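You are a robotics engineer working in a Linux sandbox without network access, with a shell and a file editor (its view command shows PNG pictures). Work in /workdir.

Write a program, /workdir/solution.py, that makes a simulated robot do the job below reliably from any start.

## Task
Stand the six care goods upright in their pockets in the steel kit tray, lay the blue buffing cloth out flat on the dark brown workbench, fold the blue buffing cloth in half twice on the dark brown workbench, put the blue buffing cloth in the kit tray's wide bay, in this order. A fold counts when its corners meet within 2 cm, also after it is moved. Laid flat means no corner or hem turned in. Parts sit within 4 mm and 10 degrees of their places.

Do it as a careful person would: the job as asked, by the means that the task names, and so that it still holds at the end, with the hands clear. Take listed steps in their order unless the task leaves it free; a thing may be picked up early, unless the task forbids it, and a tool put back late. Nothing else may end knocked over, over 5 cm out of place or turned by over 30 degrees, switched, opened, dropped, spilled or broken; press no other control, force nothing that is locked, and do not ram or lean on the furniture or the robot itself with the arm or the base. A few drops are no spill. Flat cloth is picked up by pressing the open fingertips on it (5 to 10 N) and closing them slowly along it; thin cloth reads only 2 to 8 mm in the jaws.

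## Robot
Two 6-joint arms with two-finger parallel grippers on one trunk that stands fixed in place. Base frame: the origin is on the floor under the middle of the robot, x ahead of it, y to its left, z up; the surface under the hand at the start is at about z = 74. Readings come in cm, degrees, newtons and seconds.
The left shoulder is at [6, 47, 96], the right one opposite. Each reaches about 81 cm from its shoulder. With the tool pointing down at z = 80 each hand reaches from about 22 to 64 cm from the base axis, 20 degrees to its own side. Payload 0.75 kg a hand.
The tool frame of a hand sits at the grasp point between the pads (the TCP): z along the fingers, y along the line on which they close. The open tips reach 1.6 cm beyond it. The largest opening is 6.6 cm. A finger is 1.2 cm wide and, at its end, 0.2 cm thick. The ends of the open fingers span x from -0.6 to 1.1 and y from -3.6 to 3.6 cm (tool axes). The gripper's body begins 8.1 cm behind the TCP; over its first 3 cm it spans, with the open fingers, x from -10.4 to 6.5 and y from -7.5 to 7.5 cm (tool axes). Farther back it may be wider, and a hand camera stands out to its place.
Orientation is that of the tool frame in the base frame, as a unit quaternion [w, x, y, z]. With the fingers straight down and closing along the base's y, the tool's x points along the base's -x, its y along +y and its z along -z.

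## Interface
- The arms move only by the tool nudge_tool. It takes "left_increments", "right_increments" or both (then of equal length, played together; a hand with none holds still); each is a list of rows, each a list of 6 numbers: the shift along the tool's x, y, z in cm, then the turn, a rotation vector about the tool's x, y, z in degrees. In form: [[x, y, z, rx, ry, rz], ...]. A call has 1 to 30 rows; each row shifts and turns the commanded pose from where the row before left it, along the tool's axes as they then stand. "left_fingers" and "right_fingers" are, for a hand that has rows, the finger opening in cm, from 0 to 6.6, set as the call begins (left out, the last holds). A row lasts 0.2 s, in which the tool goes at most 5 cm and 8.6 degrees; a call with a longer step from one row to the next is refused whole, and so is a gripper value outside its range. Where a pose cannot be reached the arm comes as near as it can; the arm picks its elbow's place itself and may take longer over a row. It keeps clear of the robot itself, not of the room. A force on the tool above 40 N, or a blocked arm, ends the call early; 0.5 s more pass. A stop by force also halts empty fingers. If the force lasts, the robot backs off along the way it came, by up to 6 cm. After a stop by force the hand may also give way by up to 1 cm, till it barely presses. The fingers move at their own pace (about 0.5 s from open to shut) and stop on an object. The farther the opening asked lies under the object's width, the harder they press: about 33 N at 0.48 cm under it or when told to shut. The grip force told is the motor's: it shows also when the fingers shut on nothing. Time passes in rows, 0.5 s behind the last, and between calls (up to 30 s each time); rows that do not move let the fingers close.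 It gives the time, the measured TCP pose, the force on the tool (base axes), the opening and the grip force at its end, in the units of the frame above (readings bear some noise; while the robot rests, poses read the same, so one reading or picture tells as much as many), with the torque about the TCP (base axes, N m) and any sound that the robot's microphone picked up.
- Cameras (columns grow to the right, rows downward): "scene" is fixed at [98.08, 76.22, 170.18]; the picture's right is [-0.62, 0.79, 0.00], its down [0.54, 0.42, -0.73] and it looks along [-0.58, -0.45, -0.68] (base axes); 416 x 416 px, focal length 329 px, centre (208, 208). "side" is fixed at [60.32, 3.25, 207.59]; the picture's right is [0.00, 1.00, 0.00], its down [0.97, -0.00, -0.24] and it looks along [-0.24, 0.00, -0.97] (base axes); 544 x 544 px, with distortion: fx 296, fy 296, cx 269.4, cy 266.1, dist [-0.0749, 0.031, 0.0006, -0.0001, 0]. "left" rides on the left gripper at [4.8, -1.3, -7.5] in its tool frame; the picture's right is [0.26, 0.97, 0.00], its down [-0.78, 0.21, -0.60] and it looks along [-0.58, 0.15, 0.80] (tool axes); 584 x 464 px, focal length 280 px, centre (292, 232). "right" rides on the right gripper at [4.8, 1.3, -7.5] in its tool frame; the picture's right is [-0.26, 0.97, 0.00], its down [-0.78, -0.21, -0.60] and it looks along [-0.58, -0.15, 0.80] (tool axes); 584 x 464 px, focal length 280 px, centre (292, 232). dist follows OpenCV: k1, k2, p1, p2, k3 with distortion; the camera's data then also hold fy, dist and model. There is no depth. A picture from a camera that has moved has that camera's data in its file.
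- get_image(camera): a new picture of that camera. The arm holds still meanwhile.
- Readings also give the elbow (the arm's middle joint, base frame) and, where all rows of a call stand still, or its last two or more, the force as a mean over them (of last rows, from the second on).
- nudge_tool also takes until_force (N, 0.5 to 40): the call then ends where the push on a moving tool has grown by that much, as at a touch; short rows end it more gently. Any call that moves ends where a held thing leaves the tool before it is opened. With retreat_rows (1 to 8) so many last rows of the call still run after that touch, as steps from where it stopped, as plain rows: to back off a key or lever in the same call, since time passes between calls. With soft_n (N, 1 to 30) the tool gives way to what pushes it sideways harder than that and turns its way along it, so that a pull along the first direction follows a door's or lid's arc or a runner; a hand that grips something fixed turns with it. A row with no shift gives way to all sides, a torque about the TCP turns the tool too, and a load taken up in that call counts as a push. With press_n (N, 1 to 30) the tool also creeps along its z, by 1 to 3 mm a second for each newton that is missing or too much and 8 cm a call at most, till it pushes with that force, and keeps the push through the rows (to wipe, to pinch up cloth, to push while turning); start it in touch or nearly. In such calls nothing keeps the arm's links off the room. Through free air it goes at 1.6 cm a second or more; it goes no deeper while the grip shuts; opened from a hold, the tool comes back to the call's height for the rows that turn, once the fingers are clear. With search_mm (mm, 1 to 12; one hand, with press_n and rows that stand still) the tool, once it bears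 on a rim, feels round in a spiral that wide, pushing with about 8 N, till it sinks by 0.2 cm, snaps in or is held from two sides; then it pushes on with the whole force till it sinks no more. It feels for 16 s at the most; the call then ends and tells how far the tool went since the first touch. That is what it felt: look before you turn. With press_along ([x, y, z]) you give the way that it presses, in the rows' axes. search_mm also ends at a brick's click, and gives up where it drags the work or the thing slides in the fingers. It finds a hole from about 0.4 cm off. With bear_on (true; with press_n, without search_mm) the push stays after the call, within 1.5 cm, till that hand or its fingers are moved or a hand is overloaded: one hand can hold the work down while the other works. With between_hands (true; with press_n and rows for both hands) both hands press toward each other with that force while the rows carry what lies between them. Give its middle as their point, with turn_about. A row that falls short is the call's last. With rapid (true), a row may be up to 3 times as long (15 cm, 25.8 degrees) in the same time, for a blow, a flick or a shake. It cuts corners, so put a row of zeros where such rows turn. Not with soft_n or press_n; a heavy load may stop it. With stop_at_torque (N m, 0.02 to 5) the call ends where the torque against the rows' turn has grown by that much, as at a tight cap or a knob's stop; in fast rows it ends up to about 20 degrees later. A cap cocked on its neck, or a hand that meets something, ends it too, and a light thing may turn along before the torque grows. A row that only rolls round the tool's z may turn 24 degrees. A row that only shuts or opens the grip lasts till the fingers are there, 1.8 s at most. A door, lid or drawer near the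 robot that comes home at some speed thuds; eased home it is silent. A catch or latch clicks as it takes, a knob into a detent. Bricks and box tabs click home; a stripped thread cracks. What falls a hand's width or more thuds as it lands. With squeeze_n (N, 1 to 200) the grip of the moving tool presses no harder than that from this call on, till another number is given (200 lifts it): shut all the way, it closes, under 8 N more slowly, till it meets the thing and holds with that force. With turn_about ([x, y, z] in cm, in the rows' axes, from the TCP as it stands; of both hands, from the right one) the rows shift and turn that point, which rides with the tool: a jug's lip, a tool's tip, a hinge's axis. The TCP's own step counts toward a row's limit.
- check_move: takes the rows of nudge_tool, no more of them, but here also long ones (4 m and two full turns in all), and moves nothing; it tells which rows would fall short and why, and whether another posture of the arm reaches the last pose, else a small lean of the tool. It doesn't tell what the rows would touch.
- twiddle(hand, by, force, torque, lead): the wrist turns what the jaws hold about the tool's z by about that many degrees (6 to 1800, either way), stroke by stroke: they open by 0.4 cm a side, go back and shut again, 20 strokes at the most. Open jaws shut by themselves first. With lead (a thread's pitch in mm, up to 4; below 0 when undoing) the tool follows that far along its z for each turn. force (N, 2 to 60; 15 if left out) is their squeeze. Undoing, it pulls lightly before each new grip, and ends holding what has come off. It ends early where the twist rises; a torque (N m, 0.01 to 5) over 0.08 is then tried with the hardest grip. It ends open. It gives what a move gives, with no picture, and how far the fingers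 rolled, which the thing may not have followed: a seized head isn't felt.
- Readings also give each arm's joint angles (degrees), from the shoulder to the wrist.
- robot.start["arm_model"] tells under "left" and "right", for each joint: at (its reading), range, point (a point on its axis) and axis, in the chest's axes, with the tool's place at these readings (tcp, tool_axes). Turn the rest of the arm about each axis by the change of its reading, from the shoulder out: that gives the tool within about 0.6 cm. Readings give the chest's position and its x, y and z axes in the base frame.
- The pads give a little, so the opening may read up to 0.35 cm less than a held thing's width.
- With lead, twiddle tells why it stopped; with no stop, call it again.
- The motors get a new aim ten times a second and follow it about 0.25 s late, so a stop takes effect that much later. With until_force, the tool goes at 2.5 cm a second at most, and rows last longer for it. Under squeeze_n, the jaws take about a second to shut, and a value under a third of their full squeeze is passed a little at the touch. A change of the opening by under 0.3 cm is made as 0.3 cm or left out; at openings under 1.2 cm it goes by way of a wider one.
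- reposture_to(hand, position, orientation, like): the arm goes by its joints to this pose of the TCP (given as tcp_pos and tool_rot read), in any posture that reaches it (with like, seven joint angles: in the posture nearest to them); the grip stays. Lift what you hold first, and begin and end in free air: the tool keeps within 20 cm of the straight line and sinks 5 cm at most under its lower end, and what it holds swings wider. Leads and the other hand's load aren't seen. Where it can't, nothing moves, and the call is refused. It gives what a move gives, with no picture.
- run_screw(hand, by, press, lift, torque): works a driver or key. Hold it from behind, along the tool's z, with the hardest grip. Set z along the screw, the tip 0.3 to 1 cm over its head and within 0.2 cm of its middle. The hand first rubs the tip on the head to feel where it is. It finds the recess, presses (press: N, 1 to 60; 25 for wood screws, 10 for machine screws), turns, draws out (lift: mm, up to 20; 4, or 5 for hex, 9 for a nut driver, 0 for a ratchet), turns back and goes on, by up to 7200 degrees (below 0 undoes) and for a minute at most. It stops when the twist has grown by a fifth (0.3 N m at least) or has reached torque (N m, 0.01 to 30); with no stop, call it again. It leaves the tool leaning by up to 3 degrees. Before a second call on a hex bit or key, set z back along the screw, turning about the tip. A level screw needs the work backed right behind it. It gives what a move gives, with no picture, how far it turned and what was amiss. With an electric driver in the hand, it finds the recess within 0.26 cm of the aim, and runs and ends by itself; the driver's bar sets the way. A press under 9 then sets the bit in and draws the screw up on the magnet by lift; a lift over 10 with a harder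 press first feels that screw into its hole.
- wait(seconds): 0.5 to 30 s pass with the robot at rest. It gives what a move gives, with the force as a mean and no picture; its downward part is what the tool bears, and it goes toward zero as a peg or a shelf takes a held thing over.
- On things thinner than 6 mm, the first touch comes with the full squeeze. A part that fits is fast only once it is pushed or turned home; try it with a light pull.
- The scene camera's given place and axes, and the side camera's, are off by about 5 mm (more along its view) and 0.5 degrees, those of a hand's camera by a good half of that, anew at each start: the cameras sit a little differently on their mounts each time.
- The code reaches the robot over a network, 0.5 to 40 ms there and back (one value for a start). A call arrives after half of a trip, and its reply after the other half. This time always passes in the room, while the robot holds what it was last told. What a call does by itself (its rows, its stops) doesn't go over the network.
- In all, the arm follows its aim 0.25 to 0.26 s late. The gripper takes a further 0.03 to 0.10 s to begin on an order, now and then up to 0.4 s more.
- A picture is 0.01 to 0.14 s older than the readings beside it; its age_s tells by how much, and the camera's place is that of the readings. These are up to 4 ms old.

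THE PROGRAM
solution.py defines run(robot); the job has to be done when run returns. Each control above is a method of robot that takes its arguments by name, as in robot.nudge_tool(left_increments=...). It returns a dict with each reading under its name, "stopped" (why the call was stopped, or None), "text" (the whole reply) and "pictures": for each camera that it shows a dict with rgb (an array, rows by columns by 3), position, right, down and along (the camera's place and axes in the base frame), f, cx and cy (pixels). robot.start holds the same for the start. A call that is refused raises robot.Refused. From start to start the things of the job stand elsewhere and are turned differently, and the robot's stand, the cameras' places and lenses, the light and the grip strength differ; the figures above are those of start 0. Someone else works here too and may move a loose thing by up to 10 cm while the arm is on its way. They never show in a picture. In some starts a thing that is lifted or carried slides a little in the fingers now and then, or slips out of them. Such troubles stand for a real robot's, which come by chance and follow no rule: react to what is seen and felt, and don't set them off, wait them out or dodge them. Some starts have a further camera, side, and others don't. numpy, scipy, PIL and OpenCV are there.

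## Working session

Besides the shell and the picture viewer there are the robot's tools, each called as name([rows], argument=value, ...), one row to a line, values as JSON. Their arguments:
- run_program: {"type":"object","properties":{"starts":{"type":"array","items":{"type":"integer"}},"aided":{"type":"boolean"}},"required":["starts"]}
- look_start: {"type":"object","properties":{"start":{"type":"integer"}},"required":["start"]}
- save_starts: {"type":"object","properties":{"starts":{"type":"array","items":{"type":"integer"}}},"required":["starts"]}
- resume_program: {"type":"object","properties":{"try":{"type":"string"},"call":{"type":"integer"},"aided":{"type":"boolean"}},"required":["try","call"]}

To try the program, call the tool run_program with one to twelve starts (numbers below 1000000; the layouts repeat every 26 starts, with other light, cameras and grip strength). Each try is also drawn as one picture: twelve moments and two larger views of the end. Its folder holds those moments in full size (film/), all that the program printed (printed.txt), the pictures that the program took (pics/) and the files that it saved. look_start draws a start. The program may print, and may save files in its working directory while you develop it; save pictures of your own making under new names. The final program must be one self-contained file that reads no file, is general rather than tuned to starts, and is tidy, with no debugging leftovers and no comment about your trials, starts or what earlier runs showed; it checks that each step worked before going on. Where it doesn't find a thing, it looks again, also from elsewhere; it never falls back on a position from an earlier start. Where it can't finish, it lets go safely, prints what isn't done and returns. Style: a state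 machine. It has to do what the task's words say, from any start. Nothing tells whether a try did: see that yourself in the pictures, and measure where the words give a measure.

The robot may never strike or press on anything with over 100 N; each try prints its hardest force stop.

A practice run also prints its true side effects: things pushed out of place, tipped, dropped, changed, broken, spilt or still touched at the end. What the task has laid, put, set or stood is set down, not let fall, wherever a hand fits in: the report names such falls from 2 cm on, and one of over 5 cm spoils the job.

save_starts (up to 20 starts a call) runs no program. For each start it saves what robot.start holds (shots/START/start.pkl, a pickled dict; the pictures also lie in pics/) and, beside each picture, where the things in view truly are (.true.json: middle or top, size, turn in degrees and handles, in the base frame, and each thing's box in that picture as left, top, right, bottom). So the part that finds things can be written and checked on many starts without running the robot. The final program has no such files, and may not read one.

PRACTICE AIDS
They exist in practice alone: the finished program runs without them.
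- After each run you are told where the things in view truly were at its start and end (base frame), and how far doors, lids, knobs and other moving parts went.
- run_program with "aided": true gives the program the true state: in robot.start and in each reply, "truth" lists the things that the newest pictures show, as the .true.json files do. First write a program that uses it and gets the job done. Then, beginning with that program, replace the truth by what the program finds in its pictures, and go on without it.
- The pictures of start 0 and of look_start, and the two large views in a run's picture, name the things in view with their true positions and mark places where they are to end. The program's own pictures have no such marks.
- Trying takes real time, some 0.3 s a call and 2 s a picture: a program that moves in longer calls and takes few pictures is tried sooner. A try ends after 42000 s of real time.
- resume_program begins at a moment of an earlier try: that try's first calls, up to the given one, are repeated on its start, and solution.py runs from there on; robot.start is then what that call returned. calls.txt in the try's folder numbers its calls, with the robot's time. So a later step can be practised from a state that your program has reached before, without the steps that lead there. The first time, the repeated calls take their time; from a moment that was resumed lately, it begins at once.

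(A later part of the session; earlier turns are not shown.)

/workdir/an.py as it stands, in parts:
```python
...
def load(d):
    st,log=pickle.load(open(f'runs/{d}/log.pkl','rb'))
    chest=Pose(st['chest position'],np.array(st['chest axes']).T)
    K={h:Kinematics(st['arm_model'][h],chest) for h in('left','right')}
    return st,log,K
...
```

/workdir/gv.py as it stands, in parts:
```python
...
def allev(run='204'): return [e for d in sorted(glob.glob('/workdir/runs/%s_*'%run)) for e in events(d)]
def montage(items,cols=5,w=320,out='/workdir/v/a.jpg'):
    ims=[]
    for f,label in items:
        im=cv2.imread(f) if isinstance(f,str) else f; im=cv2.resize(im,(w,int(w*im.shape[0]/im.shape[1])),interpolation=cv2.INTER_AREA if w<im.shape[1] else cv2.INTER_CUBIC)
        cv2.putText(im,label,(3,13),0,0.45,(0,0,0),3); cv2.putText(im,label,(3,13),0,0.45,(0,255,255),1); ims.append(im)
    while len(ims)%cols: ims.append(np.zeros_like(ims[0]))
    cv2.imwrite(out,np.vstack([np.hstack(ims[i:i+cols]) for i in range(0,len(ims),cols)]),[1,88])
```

View /workdir/v/a.jpg

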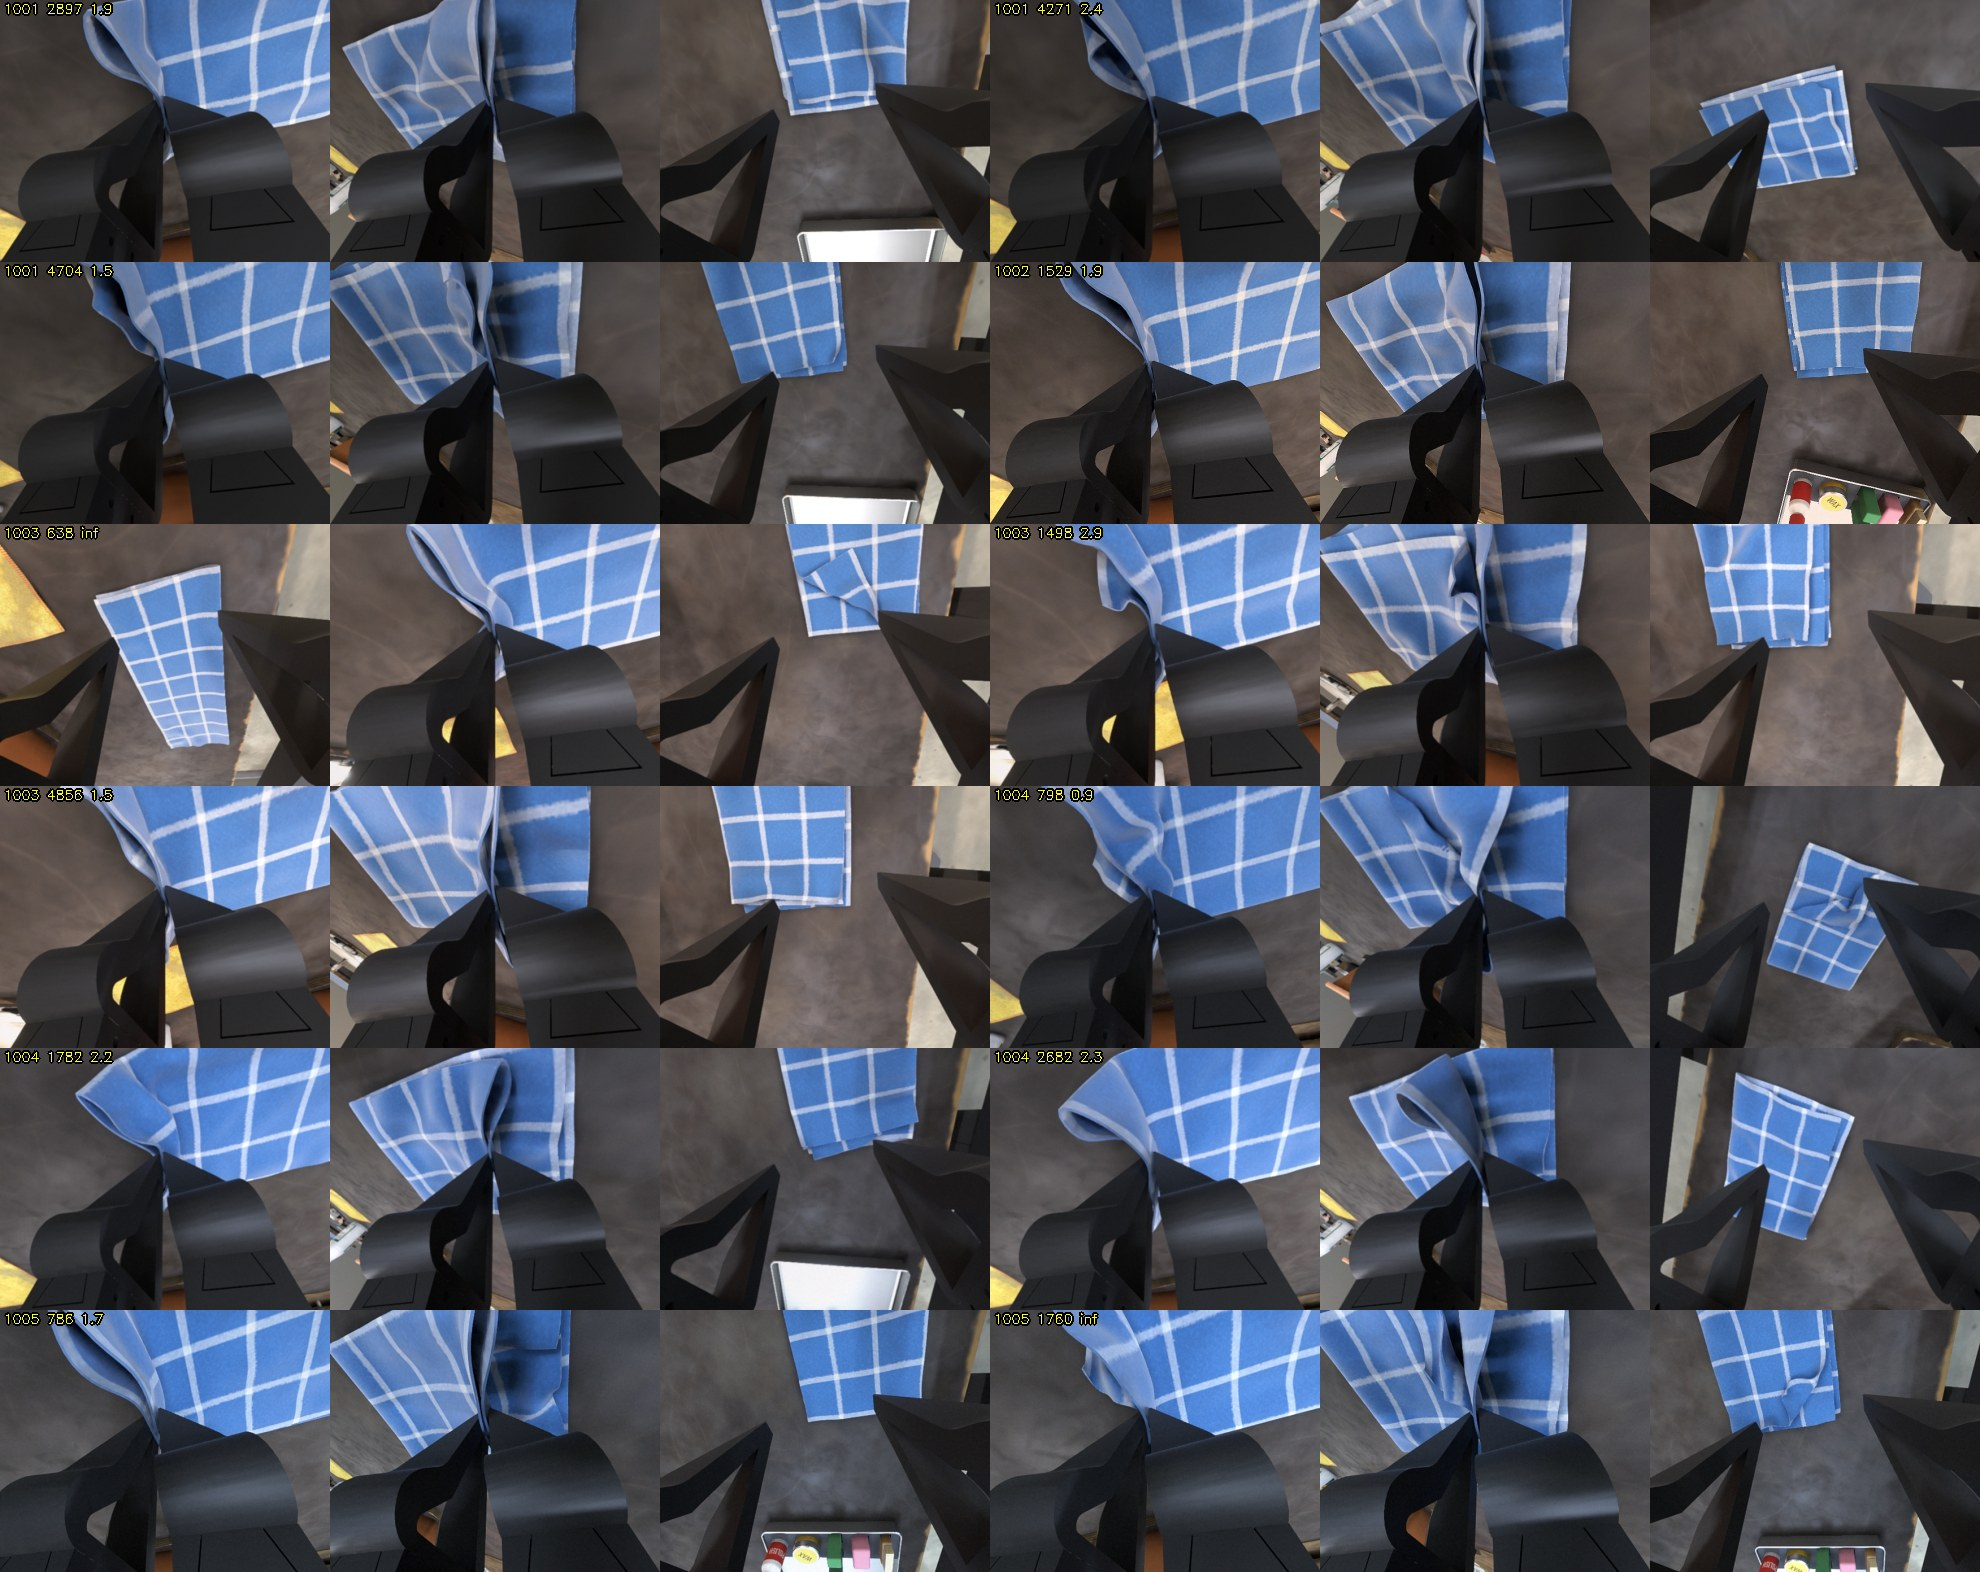

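```bash
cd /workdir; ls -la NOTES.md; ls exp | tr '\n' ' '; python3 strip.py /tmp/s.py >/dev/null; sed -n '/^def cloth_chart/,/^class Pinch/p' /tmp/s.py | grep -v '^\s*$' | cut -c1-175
```

```text
-rw-r--r-- 1 agent agent 19962 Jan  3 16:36 NOTES.md
c1.py c2.py c3.py c4.py c5.py c6.py c7.py c8.py c9.py cx.py d1.py d2.py d3.py d4.py d5.py d6.py d7.py d8.py d9.py droplab.py e2.py e3.py e4.py e5.py e6.py e7.py e8.py e9.py f1.py f1lab.py f2.py f2lab.py f3.py f4.py f5.py f6.py f7.py f8.py f9.py fly.py g1.py g_hold_old.py h1.py h2.py h3.py k1.py misslab.py p1.py p2.py pat.py q1.py q2.py q3.py r1.py r2.py r3.py r4.py r5.py r6.py s1.py t1.py t2.py u1.py v1.py w1.py x1.py def cloth_chart(view, points, on_steel=False):
    """How much each cell of the bench's chart looks like the cloth, blue or white amid blue, in a view.
    Glare takes the blue out of its white; but that cannot be allowed for on steel, which is as bright and only less blue."""
    glare, least = (0.0, 0.24) if on_steel else (0.15, 0.12)
    tint = view.tint - view.bench_tint.astype(np.float32)
    blueness = tint[..., 1] - tint[..., 0] + glare * np.clip((view.smooth[..., 1] - 225) / 25, 0, 1)
    blue_or_white = np.clip(np.minimum((blueness + 0.3 * tint[..., 2] - 0.42) / 0.3, (blueness - least) / 0.1) + 0.5, 0, 1)
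    pixels = view.project(points)
    blue = cv2.morphologyEx((sample(view.likeness("blue"), pixels) > 0.5).astype(np.uint8), cv2.MORPH_OPEN, disk(0.2))
    return sample(blue_or_white, pixels) * cv2.dilate(blue, disk(1.4))
def paleness(view, points):
    """How far from blue a view shows the points."""
    return sample(view.tint[..., 0] - view.tint[..., 1], view.project(points))
def weave_chart(pale):
    """For each cell, a complex number whose angle is four times the heading of the cloth's white lines there."""
    pale = cv2.GaussianBlur(pale, (0, 0), 1.2)
    slope = np.gradient(pale, axis=1) + 1j * np.gradient(pale, axis=0)
    return ndimage.uniform_filter(slope ** 4 / (np.abs(slope) ** 2 + 1e-9), 7)
def white_line(view, point, across, reach):
    """How far across from a point a view shows the white line that runs by it within reach, or None."""
    steps = np.arange(-reach, reach + 0.01, 0.1)
    points = point + steps[:, None, None] * across + np.arange(-1.6, 1.7, 0.2)[:, None] * np.cross(UP, across)
    pale = np.median(paleness(view, points), axis=1)
    peak = over(pale, (pale.max() + np.median(pale)) / 2) * (np.abs(steps - steps[pale.argmax()]) < 0.7)
    return peak @ steps / peak.sum() if peak.max() > 0.08 else None
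def first_lines(white):
    """How far the first white lines are from a corner's short and long hem, by whether these are white themselves."""
    return np.where(white, CELL + LINE / 2, (vec(LENGTH, WIDTH) - LINE / 2) % CELL)
def hem_ahead(view, tip, along):
    """How far `along` from fingertips that hover over the cloth a view shows its end, or None if that is out of sight."""
    across = np.cross(along, UP) * np.sign(np.cross(along, UP) @ (view.pose.p - tip))
    steps = np.arange(1.0, 10, 0.2)
    points = on_bench(tip) + 0.2 * UP + steps[:, None, None] * along + np.arange(0.6, 3.2, 0.2)[:, None] * across
    cloth = np.median(cloth_chart(view, points), axis=1)
    end = np.cumsum(cloth - 0.3).argmax()
    return steps[end] if 3 < steps[end] < 8.5 and view.shows(view.project(points[end] + along)).mean() > 0.5 else None
Tip = collections.namedtuple("Tip", "place legs flaw")
class Layers(collections.namedtuple("Layers", "outer top gaps flap")):
    """What shows at a folded cloth's open corner: where its outermost hems meet, its top corner, and their gaps along each hem."""
    def apart(self, covered=0.0):
        """How far apart the corners lie at most, if the top layer hides others that lie so far within it."""
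        return np.inf if self.flap else norm(over(self.gaps, 0) + covered)
class Sheet:
    """The cloth as views show it at some height above the bench, each place taken from the view that shows it best."""
    def __init__(self, world, views=(), height=0.2, on_steel=False):
        self.bench, self.height, self.on_steel = world.surface(), height, on_steel
        self.likeness, self.pale, self.sharpness = np.zeros((3, *BENCH_CHART.shape), np.float32)
        self.mask, self.weave = np.zeros(BENCH_CHART.shape, np.uint8), np.zeros(BENCH_CHART.shape, complex)
        self.area, self.outline, self.depth = 0.0, None, None
        for view in views:
            self.add(view)
    def add(self, view):
        points = BENCH_CHART.points(BENCH + self.height)
        likeness, pale, shown = cloth_chart(view, points, self.on_steel), paleness(view, points), sharpness(view, points)
        better = shown > self.sharpness
        for chart, seen in ((self.likeness, likeness), (self.pale, pale), (self.weave, weave_chart(pale)), (self.sharpness, shown)):
            chart[better] = seen[better]
        mask = cv2.morphologyEx((cv2.GaussianBlur(self.likeness, (0, 0), 0.7) > 0.5).astype(np.uint8), cv2.MORPH_OPEN, disk(0.4))
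        pieces, count = ndimage.label(mask)
        sizes = ndimage.sum(self.bench, pieces, range(1, count + 1)) * BENCH_CHART.cell ** 2
        if count and sizes.max() > 8:
            self.mask = ndimage.binary_fill_holes(pieces == 1 + sizes.argmax()).astype(np.uint8)
            contour = cv2.findContours(self.mask, cv2.RETR_EXTERNAL, cv2.CHAIN_APPROX_NONE)[0][0][:, 0]
            self.outline = np.column_stack([BENCH_CHART.places(contour), np.full(len(contour), BENCH)])
            self.area = self.mask.sum() * BENCH_CHART.cell ** 2
            self.depth = distance_chart(self.mask == 0) - distance_chart(self.mask == 1)
    def unseen(self):
        """Points to which the cloth may go on beyond what the views show."""
        return CLOTH_POINTS[(cv2.dilate(self.mask, disk(1.0)) > 0) & (self.sharpness == 0)]
    def rectangle(self):
        """The least rectangle round the cloth: a frame with y along its long side, toward the left, and its size."""
        (x, y), size, angle = cv2.minAreaRect(self.outline[:, :2].astype(np.float32))
        return Pose(vec(x, y, BENCH), about_z(wrap(angle + 90 * (size[0] > size[1]), 180))), np.sort(size)
    def corner(self, far, left):
        """Where the cloth's edges meet at a corner of its rectangle, given by signs, and how far it stays from there."""
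        frame, size = self.rectangle()
        points = frame.local(self.outline)[:, :2] * (far, left)
        gaps = np.linalg.norm(points - size / 2, axis=1)
        corner = np.percentile(points[gaps < gaps.min() + 4.5], 85, axis=0)
        return frame.apply(np.append(corner * (far, left), 0)), np.linalg.norm(points - corner, axis=1).min()
    def hems_meet(self, far, left):
        """The same by the hems well away from that corner, which may be turned in."""
        frame, size = self.rectangle()
        points = size / 2 - frame.local(self.outline)[:, :2] * (far, left)
        corner = [np.median(points[np.argsort(np.abs(points[:, 1 - i] - 10) + points[:, i] / 4)[:30], i]) for i in (0, 1)]
        return frame.apply(np.append((size / 2 - corner) * (far, left), 0)), np.linalg.norm(points - corner, axis=1).min()
    def strays(self, size, corner):
        """How far at the most the outline strays from a rectangle of that size: by its corners' places, their cuts, and its dents."""
        signs = np.array([(1, 1), (1, -1), (-1, -1), (-1, 1)])
        corners, cuts = map(np.array, zip(*[corner(*sign) for sign in signs]))
        seen, ideal = (points @ (1, 1j) for points in (corners[:, :2], signs * (size + 0.6) / 2))
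        fitted = seen.mean() + ideal * np.exp(1j * np.angle(np.vdot(ideal, seen - seen.mean())))
        edges = np.linspace(corners, np.roll(corners, 1, axis=0), 60).reshape(-1, 3)
        uncut = (spatial.distance.cdist(edges, corners) > 2 * cuts).all(1)
        return vec(np.abs(seen - fitted).max(), cuts.max(), (-on_chart(self.depth, edges) * uncut).max())
    def turned_in(self, corner, ways):
        """Where the white lines put the flat cloth's corner, whose hems run these ways, and how much of it is missing."""
        steps, band = np.arange(0.5, 1.5, 0.02) * CELL, np.arange(1.2, 1.81, 0.05) * CELL
        for way, across in (ways, ways[::-1], ways):
            pale = np.median(sample(self.pale, BENCH_CHART.cells(corner + steps[:, None, None] * way + band[:, None] * across)), axis=1)
            corner = corner + way * np.angle(over(pale, np.median(pale)) ** 2 @ np.exp(2j * np.pi * steps / CELL)) / (2 * np.pi) * CELL
        points = (self.outline - corner) @ ways.T
        hems = [points[np.abs(points[:, 1 - i] - 1.5 * CELL) < 1.5, i].min(initial=CELL) for i in (0, 1)]
        return corner, max((points - np.clip(hems, -LINE / 2, LINE / 2)).sum(1).min() / np.sqrt(2), max(hems) - LINE / 2)
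    def middle_line(self, axis):
        """How far along an axis of its rectangle the flat cloth's middle line lies off its true middle: away from the one hem that is white."""
        (frame, size), whiteness = self.rectangle(), []
        for side in (-1, 1):
            steps = side * (size[axis] / 2 + np.arange(-2.6, 0.6, 0.1))
            cells = BENCH_CHART.cells(frame.p + steps[:, None, None] * frame.R[:, axis] + np.arange(-11, 12, 0.5)[:, None] * frame.R[:, 1 - axis])
            cloth, pale = sample(self.likeness, cells), sample(self.pale, cells)
            whiteness.append(np.median((cloth ** 2 * (pale - pale.min(0))).sum(0)))
        return LINE / 2 * (1 if whiteness[0] > whiteness[1] else -1)
    def white_hems(self, far, left):
        """Whether the short and the long hem are white at a corner of the flat cloth, given by signs."""
        return np.array([left * self.middle_line(1) < 0, far * self.middle_line(0) < 0])
    def to_middle(self, aside, view, point, reach):
        """The step from a point to so far aside from the middle of the flat cloth's width, if a view shows the line there within reach."""
        across = self.rectangle()[0].R[:, 0]
        return across * (white_line(view, point + (self.middle_line(0) - aside) * across, across, reach) or 0.0)
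    def across_weave(self, place, way):
        """How far a direction is from following the white lines round a place, from 0 to 1."""
        points = place + box_points(*[np.arange(-6, 6.1, 0.4)] * 2, (0,))
        weave = on_chart(self.weave, points) * (on_chart(self.depth, points) > 0.8)
        return (abs(weave.sum()) - (weave.sum() * np.exp(-4j * np.radians(heading(way)))).real) / (2 * np.abs(weave).sum() + 1e-3)
    def cut(self, start, way, across):
        """Along a band from `start`, 1.2 to 3.8 cm to one side: the steps from where it meets the cloth on, and its paleness at each."""
        steps = np.arange(-4, 14, 0.1)
        cells = BENCH_CHART.cells(start + steps[:, None, None] * way + np.arange(1.2, 3.9, 0.2)[:, None] * across)
        cloth, pale = (np.median(sample(chart, cells), axis=1) for chart in (self.likeness, self.pale))
        edge = np.cumsum(0.5 - cloth[steps < 6]).argmax() + 1
        return steps[edge:], pale[edge:]
    def creased_on_line(self, corner, way, across):
        """Whether a crease lies on a white line near a corner, so that no line shows just inside it."""
        pale = self.cut(corner, way, across)[1][:32]
        return (pale - np.minimum.accumulate(pale)).max() < 0.15
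    def outer_corner(self, corner, ways):
        """Near a folded cloth's open corner, whose long and short hems run these ways, where the outermost of them meet."""
        for way, across in (ways, ways[::-1], ways):
            corner = corner + way * (self.cut(corner, way, across)[0][0] - 0.05)
        return corner
    def top_corner(self, corner, ways, white):
        """Near there, where the first cross of white lines puts the top layer's corner, and whether it is folded over instead.
        `white` tells which of its hems, that at the end and that at the side, are white themselves."""
        pale = (self.pale - np.median(self.pale[self.mask > 0])) * (self.depth > 0.2)
        pale = cv2.GaussianBlur(pale, (0, 0), 0.25 / BENCH_CHART.cell)
        at = lambda points: ndimage.map_coordinates(pale, np.moveaxis(BENCH_CHART.cells(points), -1, 0)[::-1], order=1)
        lengths, offsets = first_lines(white), box_points(*[np.arange(-0.9, 3.3, 0.1)] * 2, (0,))[:, :2]
        crosses = corner + (lengths + offsets) @ ways
        legs = np.array([[about_z(angle) @ way for angle in range(-24, 25, 3)] for way in -ways])
        fits = at(crosses[:, None, None, None] + legs[:, :, None] * np.arange(-1.8, 3.9, 0.3)[:, None]).mean(-1)
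        best = (fits.max(2).sum(1) - 0.02 * np.linalg.norm(offsets, axis=1)).argmax()
        legs = legs[(0, 1), fits[best].argmax(1)]
        within = at(crosses[best] + box_points(*[np.arange(1.1, 3.7, 0.2)] * 2, (0,))[:, :2] @ legs)
        contrast, stain = fits[best].max(1).min() - np.median(within), within.max() - np.median(within)
        return crosses[best] + lengths @ legs, stain > 0.55 * contrast
    def layers(self, corner, ways, white):
        """Both of these."""
        outer = self.outer_corner(corner, ways)
        top, flap = self.top_corner(outer, ways, white)
        return Layers(outer, top, ways @ (top - outer), flap)
    def tips(self):
        """The outline's convex corners, each with the directions of its two legs and how unlike a true corner it is."""
        ring = np.vstack([self.outline, self.outline[:1]])
        run = np.append(0, np.cumsum(np.linalg.norm(np.diff(ring, axis=0), axis=1)))
        steps = np.arange(0, run[-1], 0.2)
        at = lambda shift: np.column_stack([np.interp(steps + shift, run, ring[:, i], period=run[-1]) for i in range(3)])
        bulge = on_chart(self.depth, (at(-2.5) + at(2.5)) / 2) > 0
        bulge = bulge * np.linalg.norm((at(-2.5) + at(2.5)) / 2 - at(0), axis=1)
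        found = np.flatnonzero((bulge == ndimage.maximum_filter1d(bulge, 21, mode="wrap")) & (bulge > 0.6))
        legs = [[unit(at(5 * side)[i] - at(side)[i]) for side in (-1, 1)] for i in found]
        return [Tip(at(0)[i], pair, min(abs(angle_between(*pair) - 90) / 30, 1) + min(over(1.35, bulge[i]) / 0.5, 1))
                for i, pair in zip(found, legs)]
    def alignment(self, start, end, parts=4):
        """How well the white lines on the cloth's side of a line follow it, from -1 to 1: they do along a hem that lies on top."""
        inward = unit(np.cross(end - start, UP))
        inward *= np.sign(inward @ (self.outline.mean(0) - start))
        points = np.linspace(start, end, 160)[:, None] + np.arange(0, 6, 0.25)[:, None] * inward
        weave = (on_chart(self.weave, points) * (on_chart(self.depth, points) > 1.2)).reshape(parts, -1)
        return np.mean((weave.sum(1) * np.exp(-4j * np.radians(heading(end - start)))).real / (np.abs(weave).sum(1) + 1e-3))
    def true_corners(self):
        """The places of the outline's tips, those first that are square and lie along the white lines."""
        doubt = lambda tip: tip.flaw - sum(self.alignment(tip.place, tip.place + 9 * leg, 1) for leg in tip.legs)
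        return [tip.place for tip in sorted(self.tips(), key=doubt)]
    def offset(self, view, point, radius):
        """How far from where it was charted a closer view shows the cloth round a point, or None if it differs."""
        likeness, shown = cloth_chart(view, CLOTH_POINTS), sharpness(view, CLOTH_POINTS, 0.4)
        column, row = np.round(BENCH_CHART.cells(point)).astype(int)
        half, reach = int(radius / BENCH_CHART.cell), 20
        around = lambda chart, size: cv2.getRectSubPix(np.float32(chart), (2 * size + 1,) * 2, (float(column), float(row)))
        weight = around(shown > 0, half) * disk(half * BENCH_CHART.cell)
        misfit = cv2.matchTemplate(around(self.likeness, half + reach), around(likeness, half), cv2.TM_SQDIFF, mask=weight)
        shifts = np.stack(np.meshgrid(*[np.arange(-reach, reach + 1)] * 2), -1) * BENCH_CHART.cell
        misfit = misfit * BENCH_CHART.cell ** 2 + 0.3 * np.linalg.norm(shifts, axis=2)
        share = np.exp((misfit.min() - misfit) / 0.3)
        shift = (shifts * share[..., None]).sum((0, 1)) / share.sum()
        cloth = (around(likeness, half) * weight).sum() * BENCH_CHART.cell ** 2
        return flat(-shift) if misfit.min() < 2 + radius and norm(shift) < 3.6 and cloth > 6 else None
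# ---------------------------------------------------------------- holding the cloth
FINGERTIP = vec(0.35, 0, TIP)
JOINT_SOFTNESS = vec(0.16, 0.16, 0.19, 0.5, 0.5, 0.5)
LEANS = np.arange(0.0, 72.0)
SPREAD, SWEEP = 4.0, 1.5
def tips_at(point, R):
    return Pose(point - R @ FINGERTIP, R)
def lean_needed(arm, point, R, axis, reach):
    """The least turn of the tool about `axis` through its tips that brings the wrist within `reach`."""
    back = R @ (arm.model.wrist - FINGERTIP)
    along, angles = axis * (axis @ back), np.radians(LEANS)[:, None]
    wrists = point + along + (back - along) * np.cos(angles) + np.cross(axis, back) * np.sin(angles)
    wrists = arm.base_fault(arm.errors).local(wrists)
    bent = arm.model.posture(wrists)[:, 1] - arm.errors[1] < arm.model.limits[1, 1] - 2.5
    easy = bent & (np.linalg.norm(wrists - arm.shoulder, axis=1) < reach)
    return LEANS[easy.argmax() if easy.any() else -1]
def reaching(arm, point, R):
    """The tool with its tips at the point and axes R, leaning away from its shoulder as far as it has to."""
    axis = np.cross(unit(flat(point - arm.shoulder)), UP)
    return tips_at(point, turn(lean_needed(arm, point, R, axis, 57.0) * axis) @ R)
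@functools.lru_cache(maxsize=None)
def snug_cloud(opening):
    """The gripper's points without the corners of its body's bounds, which its rail and its brackets leave empty."""
    cloud = gripper_cloud(opening)
    return cloud[(np.abs(cloud[:, :2]) < (4.3, 3.1)).any(1)]
@functools.lru_cache(maxsize=None)
def gripper_tree():
    return spatial.cKDTree(gripper_cloud(SPREAD))
def arms_apart(joints):
    """The gap between the arms at the given joint angles."""
    if len(joints) < 2:
        return np.inf
    tools = [arm.tool_at(q) for arm, q in joints.items()]
    limbs = [np.linspace(tool.apply(arm.model.wrist), arm.model.chain(q + arm.errors[:6])[1][2], 7)
             for tool, (arm, q) in zip(tools, joints.items())]
    hands = gripper_tree().query(tools[0].local(tools[1].apply(gripper_cloud(SPREAD))))[0].min()
    forearms = [gripper_tree().query(tool.local(limb))[0].min() - 5.5 for tool, limb in zip(tools, limbs[::-1])]
    return min(hands, *forearms, spatial.distance.cdist(*limbs).min() - 11)
def passage(world, joints, stages, room=0.3, opening=3.0):
    """The arms' joints after they have gone from `joints` through stages of poses, or None if they cannot."""
    joints = dict(joints)
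    for stage in stages:
        for arm, pose in zip(joints, stage):
            path = arm.line([pose], 3.0, seed=joints[arm])
            if path is None or any(q[4] < 10 or abs(q[5]) > 172 for q in path):
                return None
            if world.gaps(pose.apply(snug_cloud(opening)))[1:].min() < room:
                return None
            joints[arm] = path[-1]
        if arms_apart(joints) < 1.5:
            return None
    return joints
class Pinch:
```

```bash
cd /workdir; cat > chart.py <<'E'
"""top views from the saved pictures (given camera places)"""
from gv import *
def top(files,mid=None,half=(24,28),px=5,z=74.2):
    out=None
    xs,ys=np.meshgrid(np.arange(5,85,1/px),np.arange(-70,50,1/px),indexing='ij'); P=np.stack([xs,ys,0*xs+z],-1)
    best=None
    for f in files:
        c=json.load(open(f[:-3]+'json')); im=cv2.imread(f); d=P-c['position']; Z=d@c['along']
        u=(c['cx']+c['f']*(d@c['right'])/Z).astype(np.float32); v=(c['cy']+c['f']*(d@c['down'])/Z).astype(np.float32); u[Z<1]=-9
        t=cv2.remap(im,u,v,cv2.INTER_LINEAR); b=(t[...,0].astype(int)-t[...,2]>45)
        if best is None or b.sum()>best[0]: best=(b.sum(),t,b)
    _,t,b=best; i,j=np.nonzero(b)
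    t=cv2.getRectSubPix(t,(2*half[1]*px,2*half[0]*px),(float(j.mean()),float(i.mean())))
    return np.ascontiguousarray(t[::-1,::-1]),(xs[b].mean(),ys[b].mean())
def rounds(run):
    E=[e for e in allev() if e['run']==run]; R=[]; last=''
    for e in E:
        if e['state'] in('spread','pull','turn_over','fold_once','fold_again','stow','drag'): last=e['state']+('!' if 'Trouble' in e['msg'] else '')
        if e['state'] in('inspect','chart_bench') and e['pics']: R.append((e,last))
    return R
if __name__=='__main__':
    it=[]
    for a in sys.argv[1:]:
        run,t0,t1=a.split(':')
        for e,last in rounds(run):
            if float(t0)<=e['t']<=float(t1):
                im,m=top(e['pics']); it.append((im,'%d %s>%s %d,%d'%(e['t'],last[:6]+last[-1:]*(last[-1:]=='!'),e['next'][1][:2],*m)))
    montage(it,9,220)
E
python3 chart.py 1006:300:4200
```

```text
(no output)
```

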